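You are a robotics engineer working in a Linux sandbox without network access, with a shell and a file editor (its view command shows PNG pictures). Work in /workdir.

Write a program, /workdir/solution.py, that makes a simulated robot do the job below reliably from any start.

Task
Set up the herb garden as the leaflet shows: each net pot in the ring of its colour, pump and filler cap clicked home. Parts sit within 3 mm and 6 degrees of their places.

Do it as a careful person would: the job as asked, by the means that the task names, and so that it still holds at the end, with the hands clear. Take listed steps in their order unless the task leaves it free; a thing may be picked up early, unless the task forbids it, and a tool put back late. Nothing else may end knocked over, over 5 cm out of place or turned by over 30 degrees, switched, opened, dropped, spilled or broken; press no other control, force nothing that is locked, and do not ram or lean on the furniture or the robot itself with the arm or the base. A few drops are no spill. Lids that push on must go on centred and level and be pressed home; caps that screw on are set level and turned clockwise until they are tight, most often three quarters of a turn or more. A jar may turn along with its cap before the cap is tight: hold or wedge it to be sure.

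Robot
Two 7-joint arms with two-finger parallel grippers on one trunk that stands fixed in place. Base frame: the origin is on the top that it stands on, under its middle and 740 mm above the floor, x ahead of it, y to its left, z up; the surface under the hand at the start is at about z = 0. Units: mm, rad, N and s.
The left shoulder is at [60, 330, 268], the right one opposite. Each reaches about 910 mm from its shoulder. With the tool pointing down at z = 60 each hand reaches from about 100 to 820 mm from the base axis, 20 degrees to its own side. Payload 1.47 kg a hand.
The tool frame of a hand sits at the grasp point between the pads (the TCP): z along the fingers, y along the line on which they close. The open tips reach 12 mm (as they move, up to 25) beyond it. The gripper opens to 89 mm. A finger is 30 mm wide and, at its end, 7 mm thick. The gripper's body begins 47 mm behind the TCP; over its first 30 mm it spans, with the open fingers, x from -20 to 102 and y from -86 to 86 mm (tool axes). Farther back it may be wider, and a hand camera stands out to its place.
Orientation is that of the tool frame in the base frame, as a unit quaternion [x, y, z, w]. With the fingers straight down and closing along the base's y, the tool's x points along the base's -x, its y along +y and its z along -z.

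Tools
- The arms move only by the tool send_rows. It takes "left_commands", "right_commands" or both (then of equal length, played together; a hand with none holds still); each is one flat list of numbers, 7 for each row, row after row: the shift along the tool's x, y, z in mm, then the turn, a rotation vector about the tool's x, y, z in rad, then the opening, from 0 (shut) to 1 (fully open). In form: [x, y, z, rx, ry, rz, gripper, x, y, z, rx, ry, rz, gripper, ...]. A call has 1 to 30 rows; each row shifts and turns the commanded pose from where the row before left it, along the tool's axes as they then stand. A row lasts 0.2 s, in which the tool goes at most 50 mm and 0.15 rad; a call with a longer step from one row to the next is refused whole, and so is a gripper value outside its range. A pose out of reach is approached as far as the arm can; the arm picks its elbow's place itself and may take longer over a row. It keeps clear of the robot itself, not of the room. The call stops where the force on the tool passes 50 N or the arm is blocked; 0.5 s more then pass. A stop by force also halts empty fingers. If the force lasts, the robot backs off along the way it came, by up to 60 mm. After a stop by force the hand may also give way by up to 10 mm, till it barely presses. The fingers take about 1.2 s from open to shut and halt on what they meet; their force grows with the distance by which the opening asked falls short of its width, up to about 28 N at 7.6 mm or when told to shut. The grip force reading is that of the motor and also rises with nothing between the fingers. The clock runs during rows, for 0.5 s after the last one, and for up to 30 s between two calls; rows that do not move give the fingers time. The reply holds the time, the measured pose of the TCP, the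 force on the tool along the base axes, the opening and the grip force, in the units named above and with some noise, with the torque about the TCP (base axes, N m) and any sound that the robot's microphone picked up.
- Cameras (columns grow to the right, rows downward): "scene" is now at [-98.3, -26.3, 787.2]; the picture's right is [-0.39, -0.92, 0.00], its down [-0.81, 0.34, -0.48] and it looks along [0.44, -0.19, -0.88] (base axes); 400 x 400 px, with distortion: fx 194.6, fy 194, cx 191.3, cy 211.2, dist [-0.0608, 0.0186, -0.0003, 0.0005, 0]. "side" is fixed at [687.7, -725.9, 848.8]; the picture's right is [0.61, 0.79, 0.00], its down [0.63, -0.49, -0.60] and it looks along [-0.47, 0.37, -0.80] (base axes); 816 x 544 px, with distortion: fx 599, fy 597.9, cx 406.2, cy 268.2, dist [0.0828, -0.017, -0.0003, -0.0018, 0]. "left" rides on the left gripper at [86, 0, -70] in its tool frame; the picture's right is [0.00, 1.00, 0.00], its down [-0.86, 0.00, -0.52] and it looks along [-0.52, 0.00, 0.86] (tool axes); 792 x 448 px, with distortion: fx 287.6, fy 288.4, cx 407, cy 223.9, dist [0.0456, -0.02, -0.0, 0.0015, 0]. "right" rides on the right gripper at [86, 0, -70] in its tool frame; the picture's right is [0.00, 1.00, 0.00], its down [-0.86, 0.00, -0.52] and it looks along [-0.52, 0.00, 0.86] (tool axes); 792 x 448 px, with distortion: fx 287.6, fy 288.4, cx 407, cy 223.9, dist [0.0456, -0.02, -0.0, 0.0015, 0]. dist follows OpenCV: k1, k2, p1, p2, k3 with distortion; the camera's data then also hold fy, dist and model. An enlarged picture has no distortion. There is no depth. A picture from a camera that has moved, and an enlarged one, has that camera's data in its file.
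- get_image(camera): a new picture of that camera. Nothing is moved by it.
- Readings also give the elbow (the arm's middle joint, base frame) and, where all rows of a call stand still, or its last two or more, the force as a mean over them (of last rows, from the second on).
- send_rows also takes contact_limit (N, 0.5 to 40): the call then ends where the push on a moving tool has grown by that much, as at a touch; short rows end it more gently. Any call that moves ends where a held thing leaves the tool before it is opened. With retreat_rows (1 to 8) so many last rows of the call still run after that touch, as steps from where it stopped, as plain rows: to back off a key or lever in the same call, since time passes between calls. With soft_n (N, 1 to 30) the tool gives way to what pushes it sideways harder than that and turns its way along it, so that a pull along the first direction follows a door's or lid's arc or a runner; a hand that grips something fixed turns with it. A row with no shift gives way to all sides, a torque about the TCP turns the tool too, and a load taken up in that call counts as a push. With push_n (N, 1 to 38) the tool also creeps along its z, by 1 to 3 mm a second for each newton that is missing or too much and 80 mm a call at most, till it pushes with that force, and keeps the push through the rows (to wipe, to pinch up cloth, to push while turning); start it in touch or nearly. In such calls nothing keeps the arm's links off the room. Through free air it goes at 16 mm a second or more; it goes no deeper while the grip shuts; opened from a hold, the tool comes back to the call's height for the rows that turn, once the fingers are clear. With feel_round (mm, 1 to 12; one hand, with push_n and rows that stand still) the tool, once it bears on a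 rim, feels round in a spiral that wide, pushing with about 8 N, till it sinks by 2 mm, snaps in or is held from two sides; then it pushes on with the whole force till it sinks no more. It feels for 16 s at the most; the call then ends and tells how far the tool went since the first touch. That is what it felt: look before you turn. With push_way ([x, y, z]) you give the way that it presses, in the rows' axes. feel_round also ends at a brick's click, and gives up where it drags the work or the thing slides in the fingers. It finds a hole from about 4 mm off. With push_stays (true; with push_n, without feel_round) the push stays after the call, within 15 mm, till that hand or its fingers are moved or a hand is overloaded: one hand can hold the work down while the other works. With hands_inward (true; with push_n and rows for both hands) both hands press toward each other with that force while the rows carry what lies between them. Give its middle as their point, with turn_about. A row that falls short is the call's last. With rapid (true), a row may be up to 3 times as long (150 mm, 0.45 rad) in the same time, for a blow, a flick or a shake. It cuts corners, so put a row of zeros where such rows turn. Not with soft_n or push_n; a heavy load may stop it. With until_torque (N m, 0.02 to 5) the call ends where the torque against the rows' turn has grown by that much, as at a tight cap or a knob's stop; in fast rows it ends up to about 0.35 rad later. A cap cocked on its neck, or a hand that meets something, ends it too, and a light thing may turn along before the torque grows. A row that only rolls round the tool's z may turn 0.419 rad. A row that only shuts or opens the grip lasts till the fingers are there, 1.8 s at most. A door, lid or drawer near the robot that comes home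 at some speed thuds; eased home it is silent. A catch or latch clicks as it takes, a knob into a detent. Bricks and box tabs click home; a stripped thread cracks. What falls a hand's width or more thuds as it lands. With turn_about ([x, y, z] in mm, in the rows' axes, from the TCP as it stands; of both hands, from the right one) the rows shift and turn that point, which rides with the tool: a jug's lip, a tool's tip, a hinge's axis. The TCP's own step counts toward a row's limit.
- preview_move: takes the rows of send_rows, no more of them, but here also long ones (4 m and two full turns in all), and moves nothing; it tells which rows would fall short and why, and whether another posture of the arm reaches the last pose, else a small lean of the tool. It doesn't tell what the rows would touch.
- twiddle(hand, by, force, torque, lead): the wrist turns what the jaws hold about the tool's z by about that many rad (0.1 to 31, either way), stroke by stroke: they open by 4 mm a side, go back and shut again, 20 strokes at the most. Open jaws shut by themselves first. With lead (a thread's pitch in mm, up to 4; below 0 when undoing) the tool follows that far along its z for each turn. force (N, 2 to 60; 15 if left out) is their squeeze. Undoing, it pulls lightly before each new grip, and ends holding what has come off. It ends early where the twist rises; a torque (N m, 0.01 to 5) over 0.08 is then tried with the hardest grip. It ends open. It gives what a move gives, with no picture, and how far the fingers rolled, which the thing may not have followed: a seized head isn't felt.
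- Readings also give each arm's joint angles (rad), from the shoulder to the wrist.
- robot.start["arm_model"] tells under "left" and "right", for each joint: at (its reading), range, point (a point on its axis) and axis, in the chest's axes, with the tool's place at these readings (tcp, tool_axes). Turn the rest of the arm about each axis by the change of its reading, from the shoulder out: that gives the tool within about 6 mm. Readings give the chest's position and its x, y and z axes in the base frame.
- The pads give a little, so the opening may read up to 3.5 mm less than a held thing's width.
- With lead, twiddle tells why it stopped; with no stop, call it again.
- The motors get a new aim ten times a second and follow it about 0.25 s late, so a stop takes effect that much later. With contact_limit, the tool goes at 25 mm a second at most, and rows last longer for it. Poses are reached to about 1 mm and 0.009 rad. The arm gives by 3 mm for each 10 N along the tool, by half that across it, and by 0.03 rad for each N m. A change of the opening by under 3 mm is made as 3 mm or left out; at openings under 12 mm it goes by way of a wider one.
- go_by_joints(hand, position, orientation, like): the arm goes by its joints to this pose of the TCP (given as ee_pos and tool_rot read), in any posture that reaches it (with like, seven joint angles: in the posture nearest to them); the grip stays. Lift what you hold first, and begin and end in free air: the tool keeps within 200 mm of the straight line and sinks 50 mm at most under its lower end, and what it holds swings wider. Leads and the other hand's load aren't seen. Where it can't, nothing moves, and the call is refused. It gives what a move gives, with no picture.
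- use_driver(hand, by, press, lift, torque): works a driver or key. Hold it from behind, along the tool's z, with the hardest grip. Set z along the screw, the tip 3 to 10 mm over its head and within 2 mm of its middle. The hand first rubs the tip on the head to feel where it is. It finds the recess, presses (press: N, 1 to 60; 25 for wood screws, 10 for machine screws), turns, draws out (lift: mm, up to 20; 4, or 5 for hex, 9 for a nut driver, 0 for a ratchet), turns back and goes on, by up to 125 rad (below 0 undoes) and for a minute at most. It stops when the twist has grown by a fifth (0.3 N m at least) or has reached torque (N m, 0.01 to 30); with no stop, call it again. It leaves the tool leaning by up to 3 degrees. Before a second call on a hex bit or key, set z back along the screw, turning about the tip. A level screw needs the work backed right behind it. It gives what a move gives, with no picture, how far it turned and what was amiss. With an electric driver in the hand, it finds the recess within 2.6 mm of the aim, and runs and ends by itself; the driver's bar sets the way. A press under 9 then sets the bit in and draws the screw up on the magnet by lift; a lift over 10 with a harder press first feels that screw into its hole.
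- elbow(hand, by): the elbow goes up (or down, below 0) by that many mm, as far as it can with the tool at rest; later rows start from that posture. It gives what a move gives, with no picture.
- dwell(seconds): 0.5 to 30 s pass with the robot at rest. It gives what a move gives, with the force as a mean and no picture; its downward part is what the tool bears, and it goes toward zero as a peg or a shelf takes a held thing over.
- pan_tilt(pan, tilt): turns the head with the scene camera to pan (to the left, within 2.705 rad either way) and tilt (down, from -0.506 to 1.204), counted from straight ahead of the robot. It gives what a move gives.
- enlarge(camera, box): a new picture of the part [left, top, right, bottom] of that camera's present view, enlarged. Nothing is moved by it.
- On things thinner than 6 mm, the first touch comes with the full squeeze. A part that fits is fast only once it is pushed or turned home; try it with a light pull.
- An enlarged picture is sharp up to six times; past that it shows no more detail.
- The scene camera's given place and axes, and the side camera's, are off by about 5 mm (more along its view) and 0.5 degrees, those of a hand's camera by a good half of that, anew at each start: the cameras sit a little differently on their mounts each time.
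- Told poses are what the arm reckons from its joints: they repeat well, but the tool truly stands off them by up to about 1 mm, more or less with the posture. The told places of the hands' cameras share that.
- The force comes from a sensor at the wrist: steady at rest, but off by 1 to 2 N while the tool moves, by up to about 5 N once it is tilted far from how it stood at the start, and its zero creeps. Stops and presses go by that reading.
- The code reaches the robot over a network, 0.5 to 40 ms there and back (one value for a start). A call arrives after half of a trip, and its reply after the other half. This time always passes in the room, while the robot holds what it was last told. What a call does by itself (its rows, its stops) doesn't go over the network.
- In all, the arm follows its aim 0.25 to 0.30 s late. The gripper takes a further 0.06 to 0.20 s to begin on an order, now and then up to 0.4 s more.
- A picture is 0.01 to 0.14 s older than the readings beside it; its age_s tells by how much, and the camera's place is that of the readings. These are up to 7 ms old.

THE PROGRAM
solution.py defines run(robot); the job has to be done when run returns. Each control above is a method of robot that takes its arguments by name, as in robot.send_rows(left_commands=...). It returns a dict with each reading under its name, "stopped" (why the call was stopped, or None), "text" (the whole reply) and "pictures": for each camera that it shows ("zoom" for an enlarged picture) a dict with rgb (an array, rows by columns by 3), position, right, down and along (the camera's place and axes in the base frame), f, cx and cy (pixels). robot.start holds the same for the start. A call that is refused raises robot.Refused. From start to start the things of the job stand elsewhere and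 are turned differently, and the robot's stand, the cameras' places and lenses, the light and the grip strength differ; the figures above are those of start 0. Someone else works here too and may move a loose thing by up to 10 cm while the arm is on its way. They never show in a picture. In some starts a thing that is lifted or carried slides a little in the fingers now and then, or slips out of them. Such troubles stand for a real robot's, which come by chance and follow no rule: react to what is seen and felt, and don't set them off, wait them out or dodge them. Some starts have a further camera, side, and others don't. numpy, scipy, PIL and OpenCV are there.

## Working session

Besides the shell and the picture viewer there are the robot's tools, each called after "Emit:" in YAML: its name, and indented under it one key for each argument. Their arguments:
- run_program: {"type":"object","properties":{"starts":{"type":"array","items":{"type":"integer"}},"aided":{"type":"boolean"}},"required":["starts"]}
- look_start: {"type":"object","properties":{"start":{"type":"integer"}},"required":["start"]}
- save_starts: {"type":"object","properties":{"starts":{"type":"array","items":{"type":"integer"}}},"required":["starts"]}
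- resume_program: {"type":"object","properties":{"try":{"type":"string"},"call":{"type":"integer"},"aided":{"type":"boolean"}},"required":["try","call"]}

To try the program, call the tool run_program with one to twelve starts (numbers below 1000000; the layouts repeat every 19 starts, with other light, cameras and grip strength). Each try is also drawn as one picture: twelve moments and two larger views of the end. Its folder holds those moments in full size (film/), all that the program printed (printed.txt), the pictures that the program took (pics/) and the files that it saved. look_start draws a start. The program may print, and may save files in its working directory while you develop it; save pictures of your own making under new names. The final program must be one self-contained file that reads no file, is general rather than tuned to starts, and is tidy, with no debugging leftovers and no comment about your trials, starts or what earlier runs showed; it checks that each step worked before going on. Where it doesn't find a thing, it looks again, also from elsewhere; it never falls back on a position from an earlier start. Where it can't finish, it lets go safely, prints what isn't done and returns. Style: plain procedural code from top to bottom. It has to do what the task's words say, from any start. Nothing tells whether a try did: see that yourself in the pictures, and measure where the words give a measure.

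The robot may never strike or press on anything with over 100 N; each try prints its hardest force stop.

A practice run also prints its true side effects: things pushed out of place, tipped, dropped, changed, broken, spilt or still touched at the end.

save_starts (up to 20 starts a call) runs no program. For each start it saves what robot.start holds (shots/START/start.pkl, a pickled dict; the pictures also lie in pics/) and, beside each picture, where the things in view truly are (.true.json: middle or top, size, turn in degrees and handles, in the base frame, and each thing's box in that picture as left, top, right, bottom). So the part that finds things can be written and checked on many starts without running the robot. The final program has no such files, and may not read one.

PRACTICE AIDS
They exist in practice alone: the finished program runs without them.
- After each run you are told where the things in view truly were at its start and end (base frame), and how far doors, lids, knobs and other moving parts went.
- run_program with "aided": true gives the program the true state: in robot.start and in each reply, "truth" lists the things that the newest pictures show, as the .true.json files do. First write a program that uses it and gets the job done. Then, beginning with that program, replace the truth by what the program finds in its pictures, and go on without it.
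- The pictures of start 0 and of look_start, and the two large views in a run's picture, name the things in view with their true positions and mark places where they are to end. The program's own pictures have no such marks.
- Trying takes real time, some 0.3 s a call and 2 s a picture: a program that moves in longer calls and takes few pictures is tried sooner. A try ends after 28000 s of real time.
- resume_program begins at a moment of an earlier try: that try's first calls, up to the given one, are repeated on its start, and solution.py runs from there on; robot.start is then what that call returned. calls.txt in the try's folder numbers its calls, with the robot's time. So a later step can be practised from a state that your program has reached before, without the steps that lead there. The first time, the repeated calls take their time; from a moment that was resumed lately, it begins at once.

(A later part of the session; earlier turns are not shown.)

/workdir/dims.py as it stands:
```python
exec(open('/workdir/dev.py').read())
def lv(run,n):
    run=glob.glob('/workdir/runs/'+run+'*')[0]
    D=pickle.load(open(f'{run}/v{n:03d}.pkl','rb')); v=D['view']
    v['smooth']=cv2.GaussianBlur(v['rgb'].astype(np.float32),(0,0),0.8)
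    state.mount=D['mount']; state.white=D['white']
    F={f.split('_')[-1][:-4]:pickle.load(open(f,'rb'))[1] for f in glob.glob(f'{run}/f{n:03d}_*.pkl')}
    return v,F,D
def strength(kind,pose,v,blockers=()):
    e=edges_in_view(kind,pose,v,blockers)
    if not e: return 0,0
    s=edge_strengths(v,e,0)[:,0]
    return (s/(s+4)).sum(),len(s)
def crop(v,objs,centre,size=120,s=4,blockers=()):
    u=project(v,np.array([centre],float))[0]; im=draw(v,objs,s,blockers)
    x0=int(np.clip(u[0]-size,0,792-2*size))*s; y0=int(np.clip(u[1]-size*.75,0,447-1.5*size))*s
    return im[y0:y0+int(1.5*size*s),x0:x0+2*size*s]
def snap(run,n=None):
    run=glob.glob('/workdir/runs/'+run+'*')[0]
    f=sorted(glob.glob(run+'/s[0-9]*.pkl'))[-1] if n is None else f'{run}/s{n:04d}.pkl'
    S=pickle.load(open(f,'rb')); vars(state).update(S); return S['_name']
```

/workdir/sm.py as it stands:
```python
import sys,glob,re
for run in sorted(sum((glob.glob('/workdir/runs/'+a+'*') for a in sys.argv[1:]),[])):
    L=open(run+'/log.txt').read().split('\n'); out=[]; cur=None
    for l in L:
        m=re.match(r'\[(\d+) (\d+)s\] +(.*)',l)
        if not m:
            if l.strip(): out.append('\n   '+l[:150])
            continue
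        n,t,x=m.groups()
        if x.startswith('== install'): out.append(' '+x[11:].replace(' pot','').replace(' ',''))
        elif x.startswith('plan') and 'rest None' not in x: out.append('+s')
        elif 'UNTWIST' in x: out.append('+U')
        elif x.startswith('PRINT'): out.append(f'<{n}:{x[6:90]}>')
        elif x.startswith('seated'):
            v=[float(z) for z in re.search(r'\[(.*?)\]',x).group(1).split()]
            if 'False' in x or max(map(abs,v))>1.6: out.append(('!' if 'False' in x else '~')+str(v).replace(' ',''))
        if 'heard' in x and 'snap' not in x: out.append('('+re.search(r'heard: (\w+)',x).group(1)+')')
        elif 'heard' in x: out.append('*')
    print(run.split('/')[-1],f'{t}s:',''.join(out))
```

```bash
cd /workdir; cat t22.py; cat t25.py; cat sm2.sh lg.sh; ./sm2.sh runs/024_start* 2>&1 | cut -c1-700
```

```text
exec(open('dims.py').read())
import sys,re
kind=sys.argv[1]
for run in sorted(sum((glob.glob('runs/'+a+'*') for a in sys.argv[2:]),[])):
    L=open(run+'/log.txt').read().split('\n'); cur=None; rows=[]; last=None
    for i,l in enumerate(L):
        if '== install' in l: cur=l.split('install ')[1]
        m=re.search(r'v(\d+) in hand e([\d.]+) d \[(.*?)\] .*err \[(.*?)\]',l)
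        if m and kind in cur and 'tank' in L[i+1]:
            D=pickle.load(open(f'{run}/v{int(m[1]):03d}.pkl','rb')); R=D['view']['tool'][:3,:3]
            e=np.array(eval(m[4])); d=np.array([float(x) for x in m[3].split()])
            te=re.search(r'err \[(.*?)\]',L[i+2]); te=np.array(eval(te[1])) if te else 0*e
            last=(D['view']['hand'][0],D['width'],R.T@e,d,R.T@(e-te),R)
        m=re.search(r'seated (.*) True \[(.*?)\]',l)
        if m and kind in m[1] and last:
            o=np.array([float(x) for x in m[2].split()])
            print(run[-10:],last[0],last[1],'err',last[2].round(1),'rel',last[4].round(1),'d',last[3],'final',(last[5].T@o).round(1)); last=None
import sys,re,glob,numpy as np
np.set_printoptions(suppress=True,linewidth=200,precision=1)
for run in sorted(sum((glob.glob('runs/'+a+'*') for a in sys.argv[1:]),[])):
    L=open(run+'/log.txt').read().split('\n'); tank=None; out=[]; tr=[]; deck=None
    for i,l in enumerate(L):
        m=re.search(r'v\d+ tank e.*?\[(.*?)\] yaw',l)
        if m: tank=np.array(eval(m[1]))
        m=re.search(r'v\d+ deck e.*?\[(.*?)\] yaw.*?(err \[(.*?)\])?( true|$)',l)
        if m: deck=np.array(eval(m[1])); de=np.array(eval(m[3])) if m[3] else None
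        m=re.search(r'seated (deck|\w+ pot|plug 4|dome 4) True',l)
        if m and len(out)<7: out.append((deck-tank)[:2]); tr.append((deck-de)[:2] if de is not None else [0,0])
    print(run[-7:],'deck-tank x',np.array(out)[:,0],'y',np.array(out)[:,1],'true x',np.array(tr)[:,0].round().astype(int)%100)
#!/bin/bash
python sm.py "$@" | sed -E 's/(<[0-9]+:no hand can get at the [a-z 0-9]+>)(\+s|<[0-9]+:no hand can get at the [a-z 0-9]+>)+/\1.../g; s/stopped in row[^>]*//' | cut -c1-700
#!/bin/bash
# lg.sh run [from-pattern] [width]
f=$(ls -d runs/$1* | head -1)/log.txt
sed -n "/${2:-== install}/,\$p" $f | sed -E 's/(left|right) joints allow[^]]*\]//; s/stopped in row ([0-9]+) \((left|right) hand\): the force on the tool changed by as much as was asked.*/TOUCH r\1/; s/ true z / z/; s/^\[([0-9]+) [0-9]+s\] +/\1 /; s/the (left|right) tool went since the first touch/went/; s/; the commanded pose is now the measured one//' | cut -c1-${3:-200}
```

```bash
cd /workdir; ./sm2.sh 024_start8 024_start10 024_start12 024_start13 024_start14 024_start15 024_start16 024_start17 024_start18; python t25.py 024 023; python t22.py plug 024 | head -50
```

```text
024_start10 1049s:  float+U<111:the left hand did not arrive (out of reach)> pump<242:the pump has slipped out>* float? deck green+s purple yellow+s<378:the yellow pot has slipped out><407:the fingers did not close on the yellow pot><412:the yellow pot is not where it was> orange plug1 plug2 plug3~[1.9,-0.4,0.3] plug4 dome1 dome2 dome3![1.0,-2.2,-0.1] dome4~[1.7,0.5,-0.1] cap+U* post+U dome1? dome2? dome3?~[1.3,-2.0,-0.2] dome4? lamp<768:the lamp is not where it was><836:The herb garden is set up.>
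024_start12 706s:  float pump+s* float? deck green purple yellow orange+s plug1+s plug2 plug3~[-1.7,-1.1,0.3] plug4 dome1 dome2 dome3 dome4 cap* post dome1? dome2? dome3? dome4? lamp<546:The herb garden is set up.>
024_start13 779s:  float pump+s+s* float? deck green purple yellow orange+s plug1 plug2 plug3 plug4 dome1 dome2 dome3 dome4 cap* post dome1? dome2? dome3?~[0.5,1.9,0.0] dome4? lamp<645:The herb garden is set up.>
024_start14 922s:  float+U pump+U+s* float?+U deck green purple+U yellow+s orange plug1 plug2 plug3 plug4 dome1~[0.6,1.8,-0.4] dome2~[0.3,2.0,-0.3] dome3~[0.6,1.8,-0.7] dome4 cap+s<643:the cap does not go in>* post dome1?~[0.4,1.9,-0.4] dome2?~[0.6,2.5,-0.1] dome3?~[0.9,2.6,-0.2] dome4?~[0.6,2.7,0.1] lamp<761:The herb garden is set up.>
024_start15 816s:  float pump+U+s+s* float? deck green purple+U yellow+U orange+s+U plug1 plug2 plug3~[-1.7,-0.5,0.2] plug4+s dome1 dome2 dome3 dome4 cap* post dome1? dome2? dome3? dome4? lamp<571:the lamp has slipped out><622:The herb garden is set up.>
024_start16 984s:  float+U pump+s* float? deck green+s(thud)<238:the green pot has slipped out> purple+s+U yellow+s<341:the fingers did not close on the yellow pot>+s<354:the yellow pot is not where it was>+s+s+s+s+s orange plug1~[-0.1,-1.8,0.4] plug2~[-1.0,-2.0,0.4] plug3 plug4~[-0.9,-2.2,0.3] dome1 dome2 dome3 dome4 cap* post dome1? dome2? dome3? dome4? lamp<695:the lamp has slipped out><754:The herb garden is set up.>
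024_start17 1060s:  float pump+s+U<221:the pump does not go in><306:the pump does not go in>* float? deck green purple+s yellow+s~[0.4,-1.7,-0.2] orange+s+U plug1 plug2~[-0.3,-2.0,0.2] plug3~[-0.4,-1.9,0.1] plug4~[1.8,-0.6,0.1] dome1+U dome2 dome3 dome4 cap+U*(pop) post+U dome1? dome2? dome3?~[0.9,-1.8,-0.1] dome4?~[1.7,-0.2,-0.1] lamp<848:The herb garden is set up.>
024_start18 792s:  float+U pump+s+s+U* float?+U deck![-0.1,-1.0,5.1] green purple yellow+s+U orange plug1+U~[1.7,-0.4,0.2] plug2 plug3 plug4 dome1 dome2 dome3![2.3,0.4,0.0] dome4 cap* post dome1? dome2?~[1.9,0.1,-0.2] dome3? dome4? lamp<623:The herb garden is set up.>
024_start8 746s:  float pump+s+s* float? deck green purple yellow orange+s+U plug1 plug2 plug3 plug4 dome1~[2.2,-0.3,-0.3] dome2~[1.9,0.4,0.1] dome3![2.5,0.5,-0.1]~[2.1,0.0,0.0] dome4 cap* post dome1?~[2.0,-0.5,-0.2] dome2?~[2.1,0.4,0.0] dome3?~[2.0,-0.4,-0.1] dome4? lamp<571:the lamp cannot be put in from this grip>+U<604:The herb garden is set up.>
_start1 deck-tank x [ 0.  -0.3  0.2  0.1  0.   0.2  0. ] y [-0.2 -0.1  0.6  1.   1.2  0.8  0.9] true x [7 7 7 7 7 7 7]
start10 deck-tank x [0.3] y [-0.6] true x [57]
start11 deck-tank x [0.5 0.7 0.8 0.9 0.6 0.8 0.9] y [0.2 0.9 1.  0.8 0.9 1.  0.9] true x [7 8 8 8 8 8 8]
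_start5 deck-tank x [-0.7 -1.  -1.2 -1.2 -1.2 -1.2 -1.1] y [ 0.4  0.1 -0.1 -0.1  0.   0.2  0. ] true x [56 55 55 55 55 55 55]
_start6 deck-tank x [0.6 0.7 0.2 0.3 0.6 0.4 0.2] y [-0.1  0.5  0.6  0.6  0.6  0.6  0.6] true x [7 7 7 7 7 7 7]
_start7 deck-tank x [0.8 0.6 0.5 0.6 0.5 0.7 0.4] y [0.8 0.9 1.  1.1 1.  1.  1. ] true x [8 8 8 8 8 8 8]
_start8 deck-tank x [0.6 0.6 0.7 0.8 0.7 0.8 0.9] y [ 0.  -0.1  0.1  0.1  0.2  0.4  0.3] true x [8 8 8 8 8 8 8]
_start9 deck-tank x [ 0.  -1.  -1.1 -1.  -1.2 -1.1 -1.2] y [ 0.8  0.2  0.2 -0.9 -0.8 -0.8 -0.9] true x [6 5 5 5 5 5 5]
start10 deck-tank x [0.6 0.8 0.7 0.8 0.9 0.6 0.9] y [-0.9 -0.4  0.2  0.3  0.2  0.  -0.9] true x [58 58 58 58 58 58 58]
start12 deck-tank x [-0.2 -0.4 -0.4 -0.7 -0.9 -0.1 -0.2] y [ 0.8 -0.3  0.3 -0.1 -0.3  0.2  0.3] true x [7 7 7 6 6 7 7]
start13 deck-tank x [ 0.2  0.  -0.5 -1.2 -1.1 -0.8 -0.9] y [0.3 0.7 1.1 0.9 1.  0.8 1. ] true x [6 6 6 5 5 5 5]
start14 deck-tank x [0.1 0.7 0.7 0.9 0.7 0.9 0.9] y [0.4 0.6 0.5 0.9 0.9 1.  1. ] true x [7 8 8 8 8 8 8]
start15 deck-tank x [-0.5 -0.5 -0.9 -0.8 -1.1 -1.  -0.8] y [-0.5  0.3  0.5  0.   0.2  0.1  0.2] true x [6 6 6 6 6 6 6]
start16 deck-tank x [ 0.4  0.4  0.2  0.1 -0.1 -0.1 -0.1] y [-0.1 -1.1 -0.9 -0.7 -1.  -0.9 -0.9] true x [57 57 56 56 56 56 56]
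start17 deck-tank x [0.3 0.4 0.4 0.7 0.7 0.7 0.7] y [-0.6 -1.2 -0.9 -0.7 -1.  -0.9 -0.8] true x [57 58 57 58 58 58 58]
start18 deck-tank x [0.1 0.6 0.7 0.6 0.7 0.8 0.7] y [-0.5 -0.5 -0.4 -0.6 -0.5 -0.2  0. ] true x [7 8 8 8 8 8 8]
_start8 deck-tank x [-0.5  0.   0.4  0.5  0.5  0.9  0.9] y [ 0.5 -0.3  0.  -0.1  0.   0.2  0.3] true x [6 7 7 7 8 8 8]
24_start10 l 27.2 err [ 0.   0.3 -0.9] rel [-0.9  0.6 -1.8] d [-2.5 -0.6 -0.7] final [ 1.2 -0.  -0.3]
24_start10 l 27.2 err [ 0.2  0.3 -1.3] rel [-1.   0.5 -1.5] d [-2.  -0.2 -1. ] final [ 1.   0.8 -0.2]
24_start10 r 27.6 err [-0.8  1.1 -0.5] rel [-1.   0.5 -1.2] d [-2.2 -0.2 -0.4] final [ 0.4  1.9 -0.3]
24_start10 r 26.8 err [-0.3  0.9 -1.2] rel [-0.4  0.4 -1.9] d [-2.  -0.8 -0.4] final [-0.4  1.8 -0.3]
24_start12 r 26.7 err [-3.5  0.7  1.1] rel [-2.5  0.2  0.7] d [-0.4 -0.6  1.4] final [-0.1  0.2 -0.3]
24_start12 r 26.7 err [-2.8  1.1  0.3] rel [-1.7  0.1 -0.5] d [-0.2 -1.4  0.5] final [-1.   0.7 -0.4]
24_start12 r 26.7 err [-3.   0.1  0.9] rel [-2.  -0.4  0.4] d [-0.7 -0.9  0.7] final [-2.   0.  -0.3]
24_start12 r 26.7 err [-2.8 -0.   1.1] rel [-1.5  0.   0.2] d [ 0.2 -0.5  0.9] final [-0.9 -0.2 -0.3]
24_start13 r 27.2 err [-0.6 -0.4  0.1] rel [-1.1  0.1 -0.5] d [ 0.5  0.8 -0. ] final [-0.3 -1.3 -0.3]
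24_start13 r 27.2 err [-0.2 -1.2 -0.1] rel [-0.8 -0.5 -0.8] d [0.3 1.4 0.3] final [ 0.2 -1.4 -0.3]
24_start13 r 27.2 err [-0.5 -0.4 -0.9] rel [-0.7  0.2 -1.2] d [0.1 1.2 0.2] final [-0.6 -1.7 -0.2]
24_start13 r 27.2 err [-1.5 -0.5 -0.1] rel [-1.3  0.4 -0.8] d [0.5 0.7 0.4] final [-0.2 -1.3 -0.4]
24_start14 r 27.3 err [ 0.1 -0.3 -0.6] rel [-0.8 -0.6 -1.3] d [-2.   0.9  0.4] final [ 1.  -0.7 -0.2]
24_start14 r 27.3 err [-0.7 -0.2 -0.5] rel [-1.7 -0.4 -1.1] d [-2.   1.   0.6] final [ 1.4 -0.4 -0.2]
24_start14 r 27.3 err [-0.  -0.4 -0.2] rel [-1.3 -0.2 -0.8] d [-1.8  1.4  0.2] final [ 1.4 -0.4 -0.1]
24_start14 r 26.7 err [-0.5  0.1  0.2] rel [-1.8 -0.3 -0.5] d [-2.2  0.9  0.6] final [ 1.6 -0.2 -0.1]
24_start15 r 26.8 err [-2.6 -0.7 -0.1] rel [-1.8  0.7 -1. ] d [0.3 0.3 0.5] final [-0.8 -0.9 -0.3]
24_start15 r 27.1 err [-2.1 -0.8  0. ] rel [-0.7 -0.5 -0.7] d [0.8 0.5 0.4] final [-0.2 -1.  -0.3]
24_start15 r 27.1 err [-1.9 -1.2  0.6] rel [-0.6 -0.6 -0.3] d [0.7 0.5 0.2] final [-1.7 -0.6 -0.2]
24_start15 r 27.1 err [-2.7 -0.7 -0.1] rel [-1.3 -0.2 -1.1] d [0.9 0.4 0.7] final [-1.  -1.1 -0.2]
24_start16 r 27.2 err [-0.6  0.7 -1. ] rel [-0.4 -0.2 -1.5] d [ 0.7 -0.9  0.1] final [-1.7  0.5 -0.4]
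24_start16 r 27.2 err [-1.1  1.  -1. ] rel [-1.  -0.3 -1.2] d [ 0.1 -1.3 -0. ] final [-2.2 -0.1 -0.4]
24_start16 r 27.2 err [-0.9  1.2 -1.1] rel [-0.8  0.1 -1.7] d [ 0.6 -0.8  0.3] final [-1.   1.  -0.3]
24_start16 r 26.8 err [-0.7  0.8 -1.3] rel [-0.9 -0.3 -1.9] d [ 0.8 -0.9  0.3] final [-2.4  0.3 -0.3]
24_start17 l 26.8 err [-0.6  0.7 -0. ] rel [-1.1 -1.1 -0.5] d [-1.9 -1.   0.4] final [ 0.4  1.6 -0.3]
24_start17 l 26.8 err [-0.   0.8 -0.6] rel [-0.5 -0.1 -0.9] d [-1.4 -1.1 -0.1] final [ 0.7  1.9 -0.2]
24_start17 l 27.2 err [ 0.8  1.1 -0.3] rel [-0.1  0.2 -0.7] d [-1.2 -1.4  0. ] final [ 1.1  1.6 -0.1]
24_start17 r 26.8 err [-3.5  0.  -0.3] rel [-2.5  0.2 -0.4] d [-1.  -1.3  0.5] final [ 0.2  1.9 -0.1]
24_start18 r 26.8 err [-0.7  0.5 -0.9] rel [-1.  -0.5 -1. ] d [-2.1 -0.2  0.7] final [ 0.5  1.7 -0.2]
24_start18 r 27.3 err [-1.6  0.4 -1.1] rel [-1.  -1.  -0.9] d [-1.2 -0.9  0.4] final [-0.3  1.1 -0.3]
24_start18 r 27.3 err [-0.7  0.7 -0.8] rel [-0.5 -0.5 -1.2] d [-1.7 -0.7  0.3] final [ 0.   1.3 -0.2]
24_start18 r 26.8 err [-1.6  0.3 -0.8] rel [-1.5 -0.6 -1.1] d [-1.7 -0.7  0.2] final [ 0.3  0.4 -0.2]
024_start8 r 26.7 err [-0.1  1.1 -0.5] rel [-0.9  0.6 -0.7] d [-1.2 -0.1  0. ] final [ 0.5  0.8 -0.2]
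024_start8 r 27.3 err [-0.5  0.5  0.1] rel [-1.4  0.1 -0.3] d [-2.4 -0.1  0.6] final [ 1.2  0.9 -0.2]
024_start8 r 26.7 err [-0.1  1.3 -0.4] rel [-0.6  0.2 -0.8] d [-2.  -0.8  0.4] final [ 1.1  1.2 -0.2]
024_start8 r 27.3 err [-0.3  1.2 -0.5] rel [-0.9  0.1 -0.9] d [-2.2 -0.2  0.5] final [ 0.9  0.7 -0.2]
```

```bash
cd /workdir; ls runs/024_start17 | grep -v -E '^[vofs][0-9]' ; ./lg.sh 024_start17 "== install pump" 220 | head -90
```

```text
calls.txt
film
film.png
log.txt
pics
printed.txt
solution.py
123 == install pump
125 plan pump [412.0, 10.7, 24.2] yaw 144.0 lean 90.4 -> left w 32 pitch 1.10 polar [503.75, -0.74, 44.61, 0.23, 0.16, 0.52] rest [360.0, 650.0, 0.0] yaw 150.0 lean 0.0 1.0s
129 v33 pump e0.83 m1.78 [411.0, 7.8, 23.8] yaw -122.3 lean 90.2 
132 jaws 22.0 -> 32.0 24.4
136 joints left [434.2, 0.9, 58.3, -1.4] [0.614, -1.248, -1.937, 2.276, -0.169, 0.744, -1.782]
137 v34 in hand e0.88 d [-0.8 -0.8 -0. ] [15.  8.  8.] 
139 lower off [ 1.12 -0.33  0.66] F [1.2, -2.0, 2.4] 
144 UNTWIST left [-0.911, -0.524, -0.072, 2.093, -0.031, 1.567, -0.974] 
146 plan pump [361.1, 649.7, 0.0] yaw 150.0 lean 0.0 -> left w 32 pitch 0.00 polar [439.16, 0.82, 35.95, 0.34, -0.0, 0.0] rest None 0.7s
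149 v35 pump e0.87 m1.86 [360.4, 647.2, 0.7] yaw -113.9 lean 0.1 
152 jaws 22.0 -> 31.2 24.4
157 joints left [267.0, -0.9, 76.8, 0.8] [0.007, -0.695, 1.052, 2.878, 0.826, 0.852, 0.194]
158 v36 in hand e0.80 d [ 0.9 -1.1  0.2] [ 0. -1.  0.] 
158 v36 tank e0.64 m1.64 [257.4, 168.3, 0.2] yaw -0.0 lean 0.1 
162 lower off [ 0.77 -0.48  9.2 ] F [0.5, 0.1, 0.2] 
163 rows {'push_n': 5} pos [224.8, 116.9, 53.4] F [-0.6, 0.9, 3.6] w 31.2 | 
166 v37 in hand e0.77 d [-0.   0.  -0.1] [ 4. -6. -0.] 
166 v37 tank e0.63 m1.63 [257.6, 168.4, 0.1] yaw -0.1 lean 0.0 
170 lower off [0.38 0.2  8.53] F [0.1, 0.1, -0.6] 
171 rows {'push_n': 5} pos [224.2, 118.5, 52.0] F [-1.4, 3.1, 5.5] w 31.2 | 
174 v38 in hand e0.80 d [ 0.1  0.  -0.2] [ 5. -6.  0.] 
174 v38 tank e0.70 m1.70 [257.2, 168.3, 0.3] yaw 0.1 lean 0.1 
178 lower off [0.37 0.37 8.65] F [0.4, -0.2, -0.5] 
179 rows {'push_n': 5} pos [224.6, 118.0, 51.8] F [0.9, 3.7, 4.0] w 31.2 | 
182 v39 in hand e0.75 d [-0.   0.  -0.2] [  4. -35.   0.] 
182 v39 tank e0.68 m1.68 [257.3, 168.2, 0.3] yaw 0.1 lean 0.1 
186 lower off [0.2  0.02 8.81] F [0.5, 0.7, 0.0] 
187 rows {'push_n': 5} pos [222.9, 117.9, 52.0] F [0.0, 2.8, 5.0] w 31.2 | 
190 v40 in hand e0.80 d [ 0.1 -0.  -0.2] [ 4. -2.  0.] 
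190 v40 tank e0.67 m1.67 [257.2, 168.0, 0.5] yaw 0.1 lean 0.1 
194 lower off [ 0.51 -0.27  8.03] F [0.4, 0.1, -0.3] 
195 rows {'push_n': 5} pos [223.2, 118.7, 50.7] F [1.9, 2.3, 2.9] w 31.2 | 
198 v41 in hand e0.76 d [-0.1  0.  -0. ] [ 1. -8.  0.] 
198 v41 tank e0.65 m1.65 [257.6, 167.8, 0.3] yaw 0.3 lean 0.1 
202 lower off [ 0.6  -0.41  8.94] F [0.5, 0.3, 0.4] 
203 rows {'push_n': 5} pos [224.2, 115.8, 52.3] F [-0.1, -0.9, 2.5] w 31.2 | 
206 v42 in hand e0.79 d [-0.   0.1 -0.2] [-0. -7. -0.] 
206 v42 tank e0.67 m1.67 [257.3, 167.9, 0.5] yaw 0.3 lean 0.1 
210 lower off [0.37 0.24 8.16] F [0.1, 0.6, -0.1] 
211 rows {'push_n': 5} pos [223.4, 117.7, 51.4] F [0.0, 1.6, 2.7] w 31.6 | 
214 v43 in hand e0.78 d [-0.  -0.  -0.1] [  5. -10.  -0.] 
214 v43 tank e0.72 m1.72 [257.4, 167.7, 0.4] yaw 0.3 lean 0.1 
218 lower off [0.06 0.1  8.79] F [-0.2, 0.6, 0.7] 
219 rows {'push_n': 5} pos [223.7, 117.7, 51.4] F [1.1, 3.8, 3.9] w 31.6 | 
221 PRINT the pump does not go in
225 v44 in hand e0.71 d [-0.   0.  -0.2] [-0. -8. -0.] 
227 lower off [ 0.31  0.09 -0.26] F [0.4, 0.1, 0.2] 
231 plan pump [360.7, 647.3, 0.0] yaw -113.9 lean 0.0 -> left w 32 pitch 0.00 polar [437.14, 0.81, 35.95, 0.51, 0.0, 0.0] rest None 0.7s
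234 v45 pump e0.89 m1.88 [361.7, 645.9, 0.8] yaw -104.2 lean 0.1 
237 jaws 22.0 -> 32.0 23.2
243 v46 in hand e0.77 d [ 0.8 -1.1  0.7] [-1.  1.  0.] 
243 v46 tank e0.70 m1.70 [257.8, 167.6, 0.0] yaw 0.0 lean 0.0 
247 lower off [-0.3   0.09  8.83] F [0.2, 0.4, -0.4] 
248 rows {'push_n': 5} pos [225.1, 117.2, 52.7] F [-1.5, 3.0, 4.5] w 32.0 | 
251 v47 in hand e0.78 d [ 0.1  0.  -0.2] [ 5. -9. -0.] 
251 v47 tank e0.72 m1.72 [257.8, 167.5, 0.0] yaw 0.0 lean 0.0 
255 lower off [-0.06 -0.73  9.11] F [-0.1, 0.5, 0.3] 
256 rows {'push_n': 5} pos [224.9, 115.7, 53.4] F [-0.3, -0.9, 2.7] w 32.0 | 
259 v48 in hand e0.75 d [ 0.   0.  -0.2] [ 6. -5. -0.] 
259 v48 tank e0.65 m1.65 [257.8, 167.9, 0.0] yaw 0.1 lean 0.0 
263 lower off [0.4  0.78 8.98] F [-0.2, 0.7, 0.1] 
264 rows {'push_n': 5} pos [225.8, 117.8, 53.0] F [-1.0, 1.9, 3.2] w 32.0 | 
267 v49 in hand e0.74 d [-0.   0.  -0.1] [  1. -13.  -0.] 
267 v49 tank e0.70 m1.70 [257.5, 167.3, 0.1] yaw 0.2 lean 0.0 
271 lower off [ 0.23 -0.06  9.19] F [0.4, -0.2, -0.4] 
272 rows {'push_n': 5} pos [223.9, 116.2, 52.9] F [-0.6, 1.2, 3.4] w 32.0 | 
275 v50 in hand e0.73 d [ 0.1  0.  -0.4] [ 7. -7. -0.] 
275 v50 tank e0.67 m1.67 [257.8, 167.6, 0.1] yaw 0.1 lean 0.0 
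279 lower off [ 0.3  -0.27  8.76] F [0.1, 0.6, 0.2] 
280 rows {'push_n': 5} pos [224.6, 117.9, 52.1] F [-0.8, 1.6, 3.5] w 32.0 | 
283 v51 in hand e0.75 d [-0.1  0.   0.1] [ 1. -1.  0.] 
283 v51 tank e0.67 m1.67 [257.8, 167.6, 0.2] yaw 0.1 lean 0.0 
287 lower off [0.19 0.03 9.08] F [0.5, 0.4, 0.2] 
288 rows {'push_n': 5} pos [224.4, 115.5, 53.0] F [0.8, 1.2, 3.0] w 32.0 | 
291 v52 in hand e0.75 d [ 0.  -0.  -0.2] [ 0. -3.  0.] 
291 v52 tank e0.68 m1.68 [257.7, 167.7, 0.4] yaw 0.1 lean 0.0 
295 lower off [0.13 0.97 7.87] F [0.2, 0.7, -0.2] 
296 rows {'push_n': 5} pos [224.4, 117.9, 51.7] F [-1.1, 3.7, 4.5] w 32.0 | 
299 v53 in hand e0.75 d [ 0.   0.  -0.1] [ 3. -9. -0.] 
299 v53 tank e0.66 m1.66 [257.7, 167.8, 0.4] yaw 0.1 lean 0.0 
303 lower off [0.26 0.02 8.99] F [0.0, 0.9, -0.1] 
304 rows {'push_n': 5} pos [224.5, 117.8, 52.2] F [-1.0, 1.6, 3.4] w 32.0 | 
306 PRINT the pump does not go in
310 v54 in hand e0.78 d [-0.1  0.1 -0.1] [-0. -8.  0.] 
312 lower off [ 0.28  0.81 -0.45] F [0.6, -0.4, 0.3] 
316 plan pump [362.0, 646.7, 0.0] yaw -104.0 lean 0.0 -> left w 32 pitch 0.00 polar [437.58, 0.81, 35.95, 0.5, 0.0, 0.0] rest None 0.8s
319 v55 pump e0.88 m1.88 [362.8, 645.2, 0.6] yaw -105.1 lean 0.1 
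322 jaws 22.0 -> 32.0 24.6
328 v56 in hand e0.77 d [ 1.  -0.6  0.3] [-1. -1. -0.] 
328 v56 tank e0.68 m1.68 [257.7, 167.7, 0.2] yaw 0.0 lean 0.0 
```

```bash
cd /workdir; ./lg.sh 024_start17 "^\[328 " 220 | head -60; grep -n calibrate runs/024_start17/log.txt; grep -n -i "pop\|snap" runs/024_start17/log.txt | cut -c1-420; cat runs/024_start17/printed.txt | head -40
```

```text
328 v56 in hand e0.77 d [ 1.  -0.6  0.3] [-1. -1. -0.] 
328 v56 tank e0.68 m1.68 [257.7, 167.7, 0.2] yaw 0.0 lean 0.0 
332 lower off [-0.78 -0.15  8.74] F [0.0, 0.8, -0.1] 
333 rows {'push_n': 5} pos [225.0, 117.1, 52.1] F [-0.6, 1.9, 3.0] w 32.0 | 
336 v57 in hand e0.76 d [ 0.1  0.  -0.3] [ 7. -3. -1.] 
336 v57 tank e0.66 m1.66 [257.5, 167.7, 0.3] yaw 0.2 lean 0.1 
340 lower off [ 0.02 -0.71  9.01] F [0.2, 0.4, 0.9] 
341 rows {'push_n': 5} pos [224.6, 115.8, 52.7] F [-0.4, 1.2, 3.4] w 32.0 | 
344 v58 in hand e0.73 d [ 0.   0.  -0.1] [ 4. -3. -0.] 
344 v58 tank e0.66 m1.66 [257.4, 167.6, 0.4] yaw 0.3 lean 0.1 
348 lower off [ 0.66 -0.44  9.16] F [0.3, -0.2, -0.1] 
349 rows {'push_n': 5} pos [226.1, 115.9, 52.9] F [-1.3, -0.5, 5.2] w 32.0 | 
353 v59 in hand e0.74 d [ 0.  -0.  -0.1] [ 4. -4. -0.] 
353 v59 tank e0.70 m1.70 [257.2, 167.7, 0.3] yaw 0.3 lean 0.1 
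357 lower off [-0.03  0.02  8.64] F [0.3, -0.2, -0.7] 
358 rows {'push_n': 5} pos [223.7, 117.4, 51.3] F [1.8, 4.0, 3.8] w 32.0 | 
361 v60 in hand e0.75 d [-0.1  0.  -0.2] [ 9. -7. -0.] 
361 v60 tank e0.65 m1.65 [257.1, 167.8, 0.4] yaw 0.2 lean 0.1 
365 lower off [ 0.31 -0.12  8.16] F [0.2, 0.1, -0.7] 
366 rows {'push_n': 5} pos [224.3, 118.3, 44.8] F [0.8, 0.3, 0.6] w 32.0 | 
367 rows {'contact_limit': 36} pos [226.1, 117.8, 33.7] F [-1.5, 12.2, 30.0] w 31.6 |  heard: snap
367 lower 36 1.5 off [ 2.11 -0.12 -9.64] F [-1.5, 12.2, 30.0] NOSTOP
371 v61 tank e0.63 m1.63 [257.4, 167.2, 0.3] yaw 0.4 lean 0.0 
371 v61 pump e0.67 m1.66 [225.2, 117.1, 8.2] yaw 0.4 lean 0.2 
371 v61 pump e0.65 m1.64 [225.1, 116.8, 7.8] yaw 175.0 lean 0.6 
371 seated pump True [-0.6  0.1 -0. ] lean 0.2
371 == install float?
374 v62 tank e0.78 m1.78 [256.7, 167.1, -0.2] yaw 0.3 lean 0.0 
374 v62 float e0.80 m1.78 [224.3, 267.7, 7.7] yaw 0.3 lean 0.0 | err [-0.7, -1.3, -0.3] z[8.0, 78.0] tilt 0
374 v62 float e0.81 m1.80 [223.9, 267.8, 6.3] yaw -1.5 lean 0.1 | err [-1.1, -1.1, -1.7] z[8.0, 78.0] tilt 0
374 seated float True [ 0.2  0.7 -0.1] lean 0.0
374 == install deck
376 plan deck [221.5, 473.6, 19.7] yaw 0.3 lean 0.0 -> left w 11.2 pitch 0.00 polar [185.38, 0.88, 55.45, 0.69, 0.0, 0.0] rest None 0.1s
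379 v63 deck e0.90 m1.90 [221.4, 474.2, 20.6] yaw 0.3 lean 0.1 | err [0.4, -0.8, -0.2] z[20.0, 43.0] tilt 0
382 jaws 1.2 -> 12.0 28.1
387 v64 in hand e0.86 d [ 0.6 -0.4  0.3] [2. 0. 4.] | err [-0.0, -1.8, 0.3] z[125.0, 149.0] tilt 0
387 v64 tank e0.88 m1.88 [256.7, 167.1, -0.1] yaw 0.2 lean 0.0 
391 v65 line_up [-1.    0.9  -0.11]
393 lower off [ 0.07 -0.08  7.81] F [0.4, -0.1, -1.6] 
394 rows {'push_n': 5} pos [213.4, 165.8, 92.8] F [-0.8, 3.1, 6.2] w 12.0 | 
398 v66 tank e0.92 m1.92 [256.7, 167.0, -0.2] yaw 0.4 lean 0.0 
398 v66 deck e0.82 m1.82 [257.2, 166.3, 56.0] yaw 0.5 lean 0.3 | err [0.1, -1.7, -0.7] z[56.0, 79.0] tilt 0
398 v66 deck e0.82 m1.82 [257.0, 166.4, 56.3] yaw 0.6 lean 0.2 | err [0.0, -1.6, -0.4] z[56.0, 79.0] tilt 0
398 seated deck True [ 0.4 -0.7  0.3] lean 0.3
398 == install green pot
402 preview fall short: row 12 (row 12: joint 4 at its end (1 is at the shoulder); short by 8.0 mm and 0.0 rad; another posture of the arm rea
403 preview fall short: row 12 (row 12: joint 4 at its end (1 is at the shoulder); short by 8.0 mm and 0.0 rad; another posture of the arm rea
404 preview fall short: row 12 (row 12: joint 4 at its end (1 is at the shoulder); short by 8.0 mm and 0.0 rad; another posture of the arm rea
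405 preview fall short: row 12 (row 12: joint 4 at its end (1 is at the shoulder); short by 8.0 mm and 0.0 rad; another posture of the arm rea
407 plan green pot [119.0, -168.1, 0.0] yaw 0.0 lean 0.0 -> right w 42 pitch 0.00 polar [172.35, 1.22, 59.07, -0.05, 0.0, 0.0] rest None 1.3s
410 v67 green pot e0.94 m1.85 [118.6, -168.6, 0.5] yaw -112.7 lean 0.6 | err [-0.6, -1.7, 0.5] z[0.0, 44.0] tilt 0
413 jaws 38.0 -> 41.2 17.5
418 v68 in hand e0.82 d [ 0.8 -1.6 -0.5] [8. 3. 1.] | err [0.2, -0.9, 0.9] z[85.0, 129.0] tilt 0
418 v68 tank e0.77 m1.77 [256.8, 167.2, 0.2] yaw 0.2 lean 0.0 
418 v68 deck e0.75 m1.75 [257.2, 166.4, 56.7] yaw 0.4 lean 0.0 | err [0.2, -1.6, -0.1] z[56.0, 79.0] tilt 0
422 lower off [-0.15  0.48  0.81] F [0.4, 1.4, -0.7] 
425 v69 tank e0.75 m1.75 [256.7, 166.9, -0.1] yaw 0.2 lean 0.0 
425 v69 deck e0.83 m1.83 [257.1, 165.7, 56.2] yaw 0.2 lean 0.0 | err [-0.9, -1.3, -0.6] z[56.0, 79.0] tilt 0
425 v69 green pot e0.80 m1.70 [275.5, 249.0, 26.9] yaw 0.2 lean 0.4 | err [-0.4, -1.9, -0.1] z[27.0, 71.0] tilt 0
425 v69 green pot e0.82 m1.73 [275.2, 248.8, 26.6] yaw -150.5 lean 0.7 | err [-0.7, -2.0, -0.4] z[27.0, 71.0] tilt 0
11:[66 66s]  calibrate right 10 [-1.6  0.2  0.4] [0.9 0.5 1.1] [256.6, 169.0, 0.0] yaw -0.1 lean 0.0
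13:[93 98s]  calibrate left 13 [ 1.8 -2.4  0.2] [-2.   2.8 -5.1] [256.9, 168.6, 0.0] yaw -0.0 lean 0.0
158:[367 442s]    rows {'contact_limit': 36} pos [226.1, 117.8, 33.7] F [-1.5, 12.2, 30.0] w 31.6 | left joints allow a turn about the tool's z of: [4.014, -1.396] heard: snap
387:[748 948s]    rows {'contact_limit': 36} pos [227.0, 68.4, 85.8] F [-9.2, -7.5, 37.1] w 24.4 | right joints allow a turn about the tool's z of: [2.618, -3.316] heard: snap
389:[749 951s]    rows {} pos [227.4, 68.4, 88.0] F [1.4, 1.6, 1.4] w 32.0 | right joints allow a turn about the tool's z of: [2.618, -3.491] heard: pop
the pump does not go in
the pump does not go in
The herb garden is set up.
```

```bash
cd /workdir; cat ov.py dims.py | head -70; python ov.py 024_start17 36 37 56 57
```

```text
import sys,glob
from PIL import Image
run=glob.glob('/workdir/runs/'+sys.argv[1]+'*')[0]
import os,pickle
def get(n):
    f=f'{run}/o{int(n):03d}.jpg'
    return Image.open(f) if os.path.exists(f) else Image.fromarray(pickle.load(open(f'{run}/v{int(n):03d}.pkl','rb'))['view']['rgb'])
ims=[get(n) for n in sys.argv[2:]]
cols=1 if len(ims)<3 else 2
w,h=(792,448) if len(ims)<5 else (594,336)
W=Image.new('RGB',(w*cols,h*((len(ims)+cols-1)//cols)))
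for k,i in enumerate(ims): W.paste(i.resize((w,h),Image.LANCZOS),(k%cols*w,k//cols*h))
W.save('/workdir/pics/a.png')
exec(open('/workdir/dev.py').read())
def lv(run,n):
    run=glob.glob('/workdir/runs/'+run+'*')[0]
    D=pickle.load(open(f'{run}/v{n:03d}.pkl','rb')); v=D['view']
    v['smooth']=cv2.GaussianBlur(v['rgb'].astype(np.float32),(0,0),0.8)
    state.mount=D['mount']; state.white=D['white']
    F={f.split('_')[-1][:-4]:pickle.load(open(f,'rb'))[1] for f in glob.glob(f'{run}/f{n:03d}_*.pkl')}
    return v,F,D
def strength(kind,pose,v,blockers=()):
    e=edges_in_view(kind,pose,v,blockers)
    if not e: return 0,0
    s=edge_strengths(v,e,0)[:,0]
    return (s/(s+4)).sum(),len(s)
def crop(v,objs,centre,size=120,s=4,blockers=()):
    u=project(v,np.array([centre],float))[0]; im=draw(v,objs,s,blockers)
    x0=int(np.clip(u[0]-size,0,792-2*size))*s; y0=int(np.clip(u[1]-size*.75,0,447-1.5*size))*s
    return im[y0:y0+int(1.5*size*s),x0:x0+2*size*s]
def snap(run,n=None):
    run=glob.glob('/workdir/runs/'+run+'*')[0]
    f=sorted(glob.glob(run+'/s[0-9]*.pkl'))[-1] if n is None else f'{run}/s{n:04d}.pkl'
    S=pickle.load(open(f,'rb')); vars(state).update(S); return S['_name']
```

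View /workdir/pics/a.png

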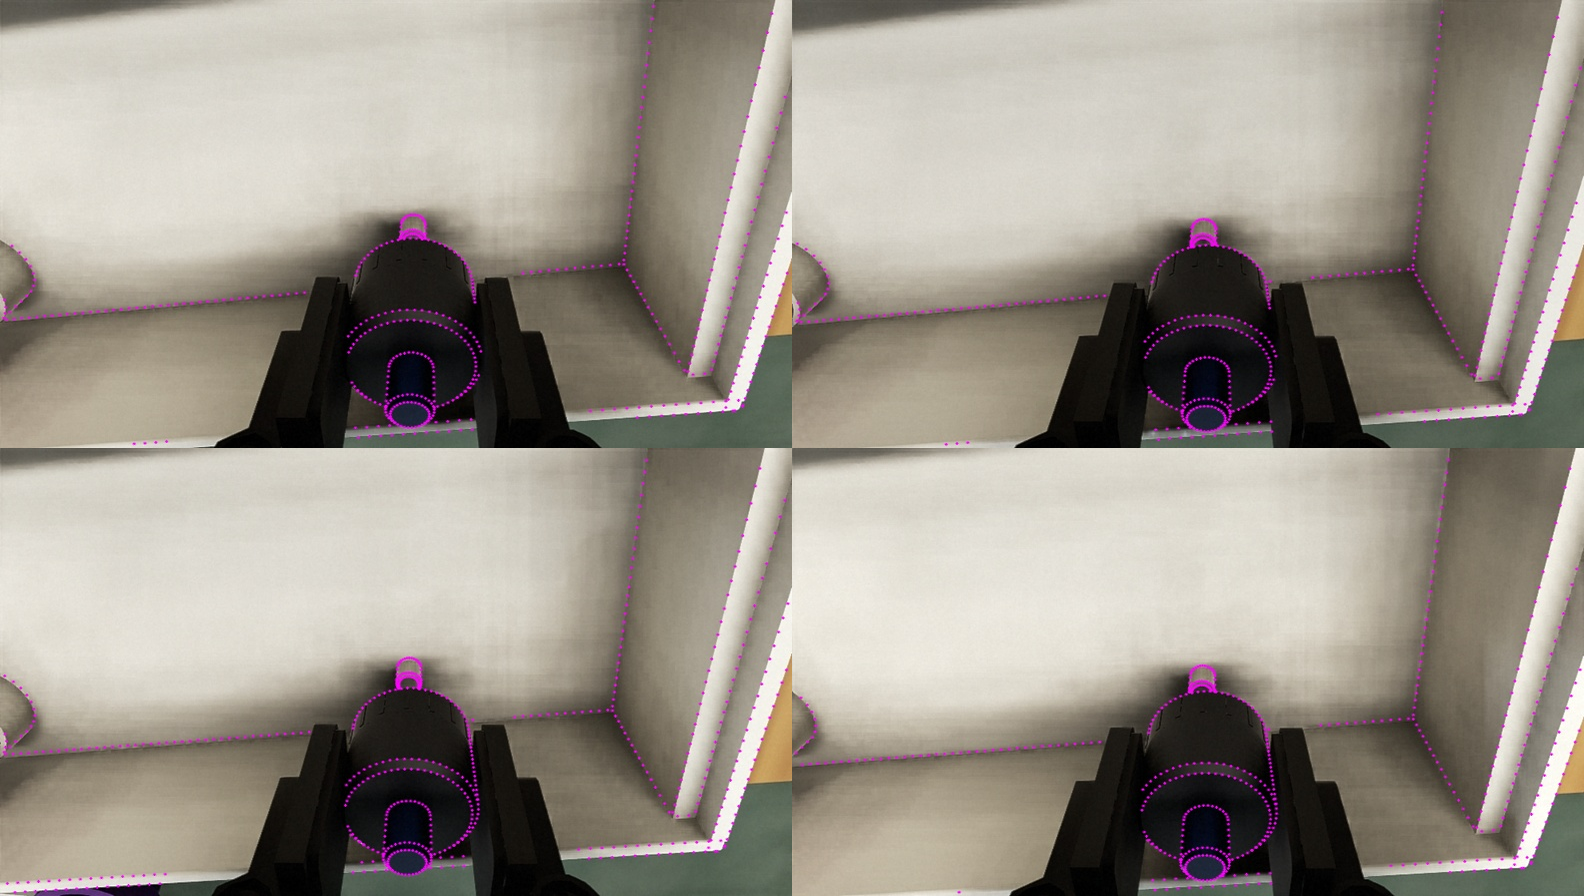

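```bash
cd /workdir; ./lg.sh 024_start17 "== install cap" 250 | head -30; grep -h -i "pop" runs/*/log.txt | cut -c1-200 | head; ls runs/024_start17/film; sed -n 745,752p runs/024_start17/calls.txt | cut -c1-300
```

```text
725 == install cap
729 UNTWIST right [-1.019, -0.511, 0.009, 2.082, 0.002, 1.578, -1.018] 
731 plan cap [439.0, -148.2, 8.0] yaw -0.0 lean 0.0 -> right w 24.8 pitch 0.00 polar [420.32, 0.45, 43.29, -0.01, -0.0, 0.0] rest None 2.2s
733 joints right [420.3, 0.4, 113.3, -0.0] [-0.494, 0.021, 0.942, 2.389, -0.024, 0.742, 0.031]
734 v110 cap e0.84 m1.82 [439.5, -148.1, 8.4] yaw -155.0 lean 0.7 
737 jaws 14.8 -> 24.4 24.2
741 joints right [428.9, 1.2, 121.1, -0.5] [-0.538, -0.183, 1.698, 2.34, 0.264, 0.801, 0.253]
742 v111 in hand e0.83 d [-0.7 -0.6  1. ] [10. -4.  0.] 
742 v111 tank e0.90 m1.90 [256.7, 166.8, 0.4] yaw 0.3 lean 0.0 
742 v111 deck e0.71 m1.71 [257.2, 166.0, 56.7] yaw 0.4 lean 0.0 | err [-0.8, -2.0, -0.0] z[56.0, 79.0] tilt 0
746 lower off [0.77 0.27 4.06] F [0.4, 0.7, -0.1] 
747 rows {'push_n': 5} pos [225.2, 66.6, 93.1] F [-4.0, -0.7, 7.9] w 24.4 | 
748 rows {'contact_limit': 36} pos [227.0, 68.4, 85.8] F [-9.2, -7.5, 37.1] w 24.4 |  heard: snap
748 lower 36 1.5 off [ 1.17  2.87 -6.74] F [-9.2, -7.5, 37.1] NOSTOP
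749 rows {} pos [227.4, 68.4, 88.0] F [1.4, 1.6, 1.4] w 32.0 |  heard: pop
752 v112 tank e0.90 m1.90 [256.6, 167.0, 0.2] yaw 0.2 lean 0.0 
752 v112 deck e0.68 m1.68 [257.2, 166.1, 56.1] yaw 0.2 lean 0.0 | err [-0.8, -0.9, -0.7] z[56.0, 79.0] tilt 0
752 v112 cap e0.77 m1.75 [224.5, 65.4, 56.5] yaw 0.2 lean 1.5 
752 v112 cap e0.80 m1.78 [225.2, 66.1, 58.4] yaw -138.6 lean 1.6 
752 seated cap True [ 0.2 -0.4  0.7] lean 1.5
752 == install post
756 UNTWIST right [-0.995, -0.517, -0.009, 2.087, -0.005, 1.573, -1.005] 
758 plan post [416.9, 375.2, 8.3] yaw 0.2 lean 0.0 -> left w 16 pitch 0.00 polar [359.77, 0.13, 174.67, -0.12, 0.0, -0.0] rest None 2.9s
761 v113 post e0.95 m1.95 [417.3, 374.9, 8.7] yaw -179.5 lean 0.1 | err [0.4, -1.0, 0.7] z[8.0, 178.0] tilt 0
764 jaws 6.0 -> 15.9 22.9
769 v114 in hand e0.84 d [ 0.1 -1.8 -0.1] [ 5. -0. -6.] | err [0.4, -1.2, 0.5] z[88.0, 259.0] tilt 0
769 v114 tank e0.89 m1.89 [256.9, 167.0, -0.2] yaw 0.3 lean 0.0 
773 v115 line_up [ 0.9  -2.92 -0.17]
775 lower off [ 0.45 -0.28  1.32] F [0.4, 0.1, 0.2] 
778 v116 tank e0.67 m1.67 [256.8, 167.0, 0.0] yaw 0.3 lean 0.1 
[749 951s]    rows {} pos [227.4, 68.4, 88.0] F [1.4, 1.6, 1.4] w 32.0 | right joints allow a turn about the tool's z of: [2.618, -3.491] heard: pop
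00_0s.png
01_44s.png
02_81s.png
03_141s.png
04_202s.png
05_285s.png
06_351s.png
07_482s.png
08_660s.png
09_817s.png
10_955s.png
11_1061s.png
745 944.8 s send_rows
746 945.9 s send_rows
747 947.5 s send_rows
748 950.6 s send_rows
749 953.0 s send_rows
750 954.5 s send_rows
751 955.5 s send_rows
752 955.5 s enlarge
```

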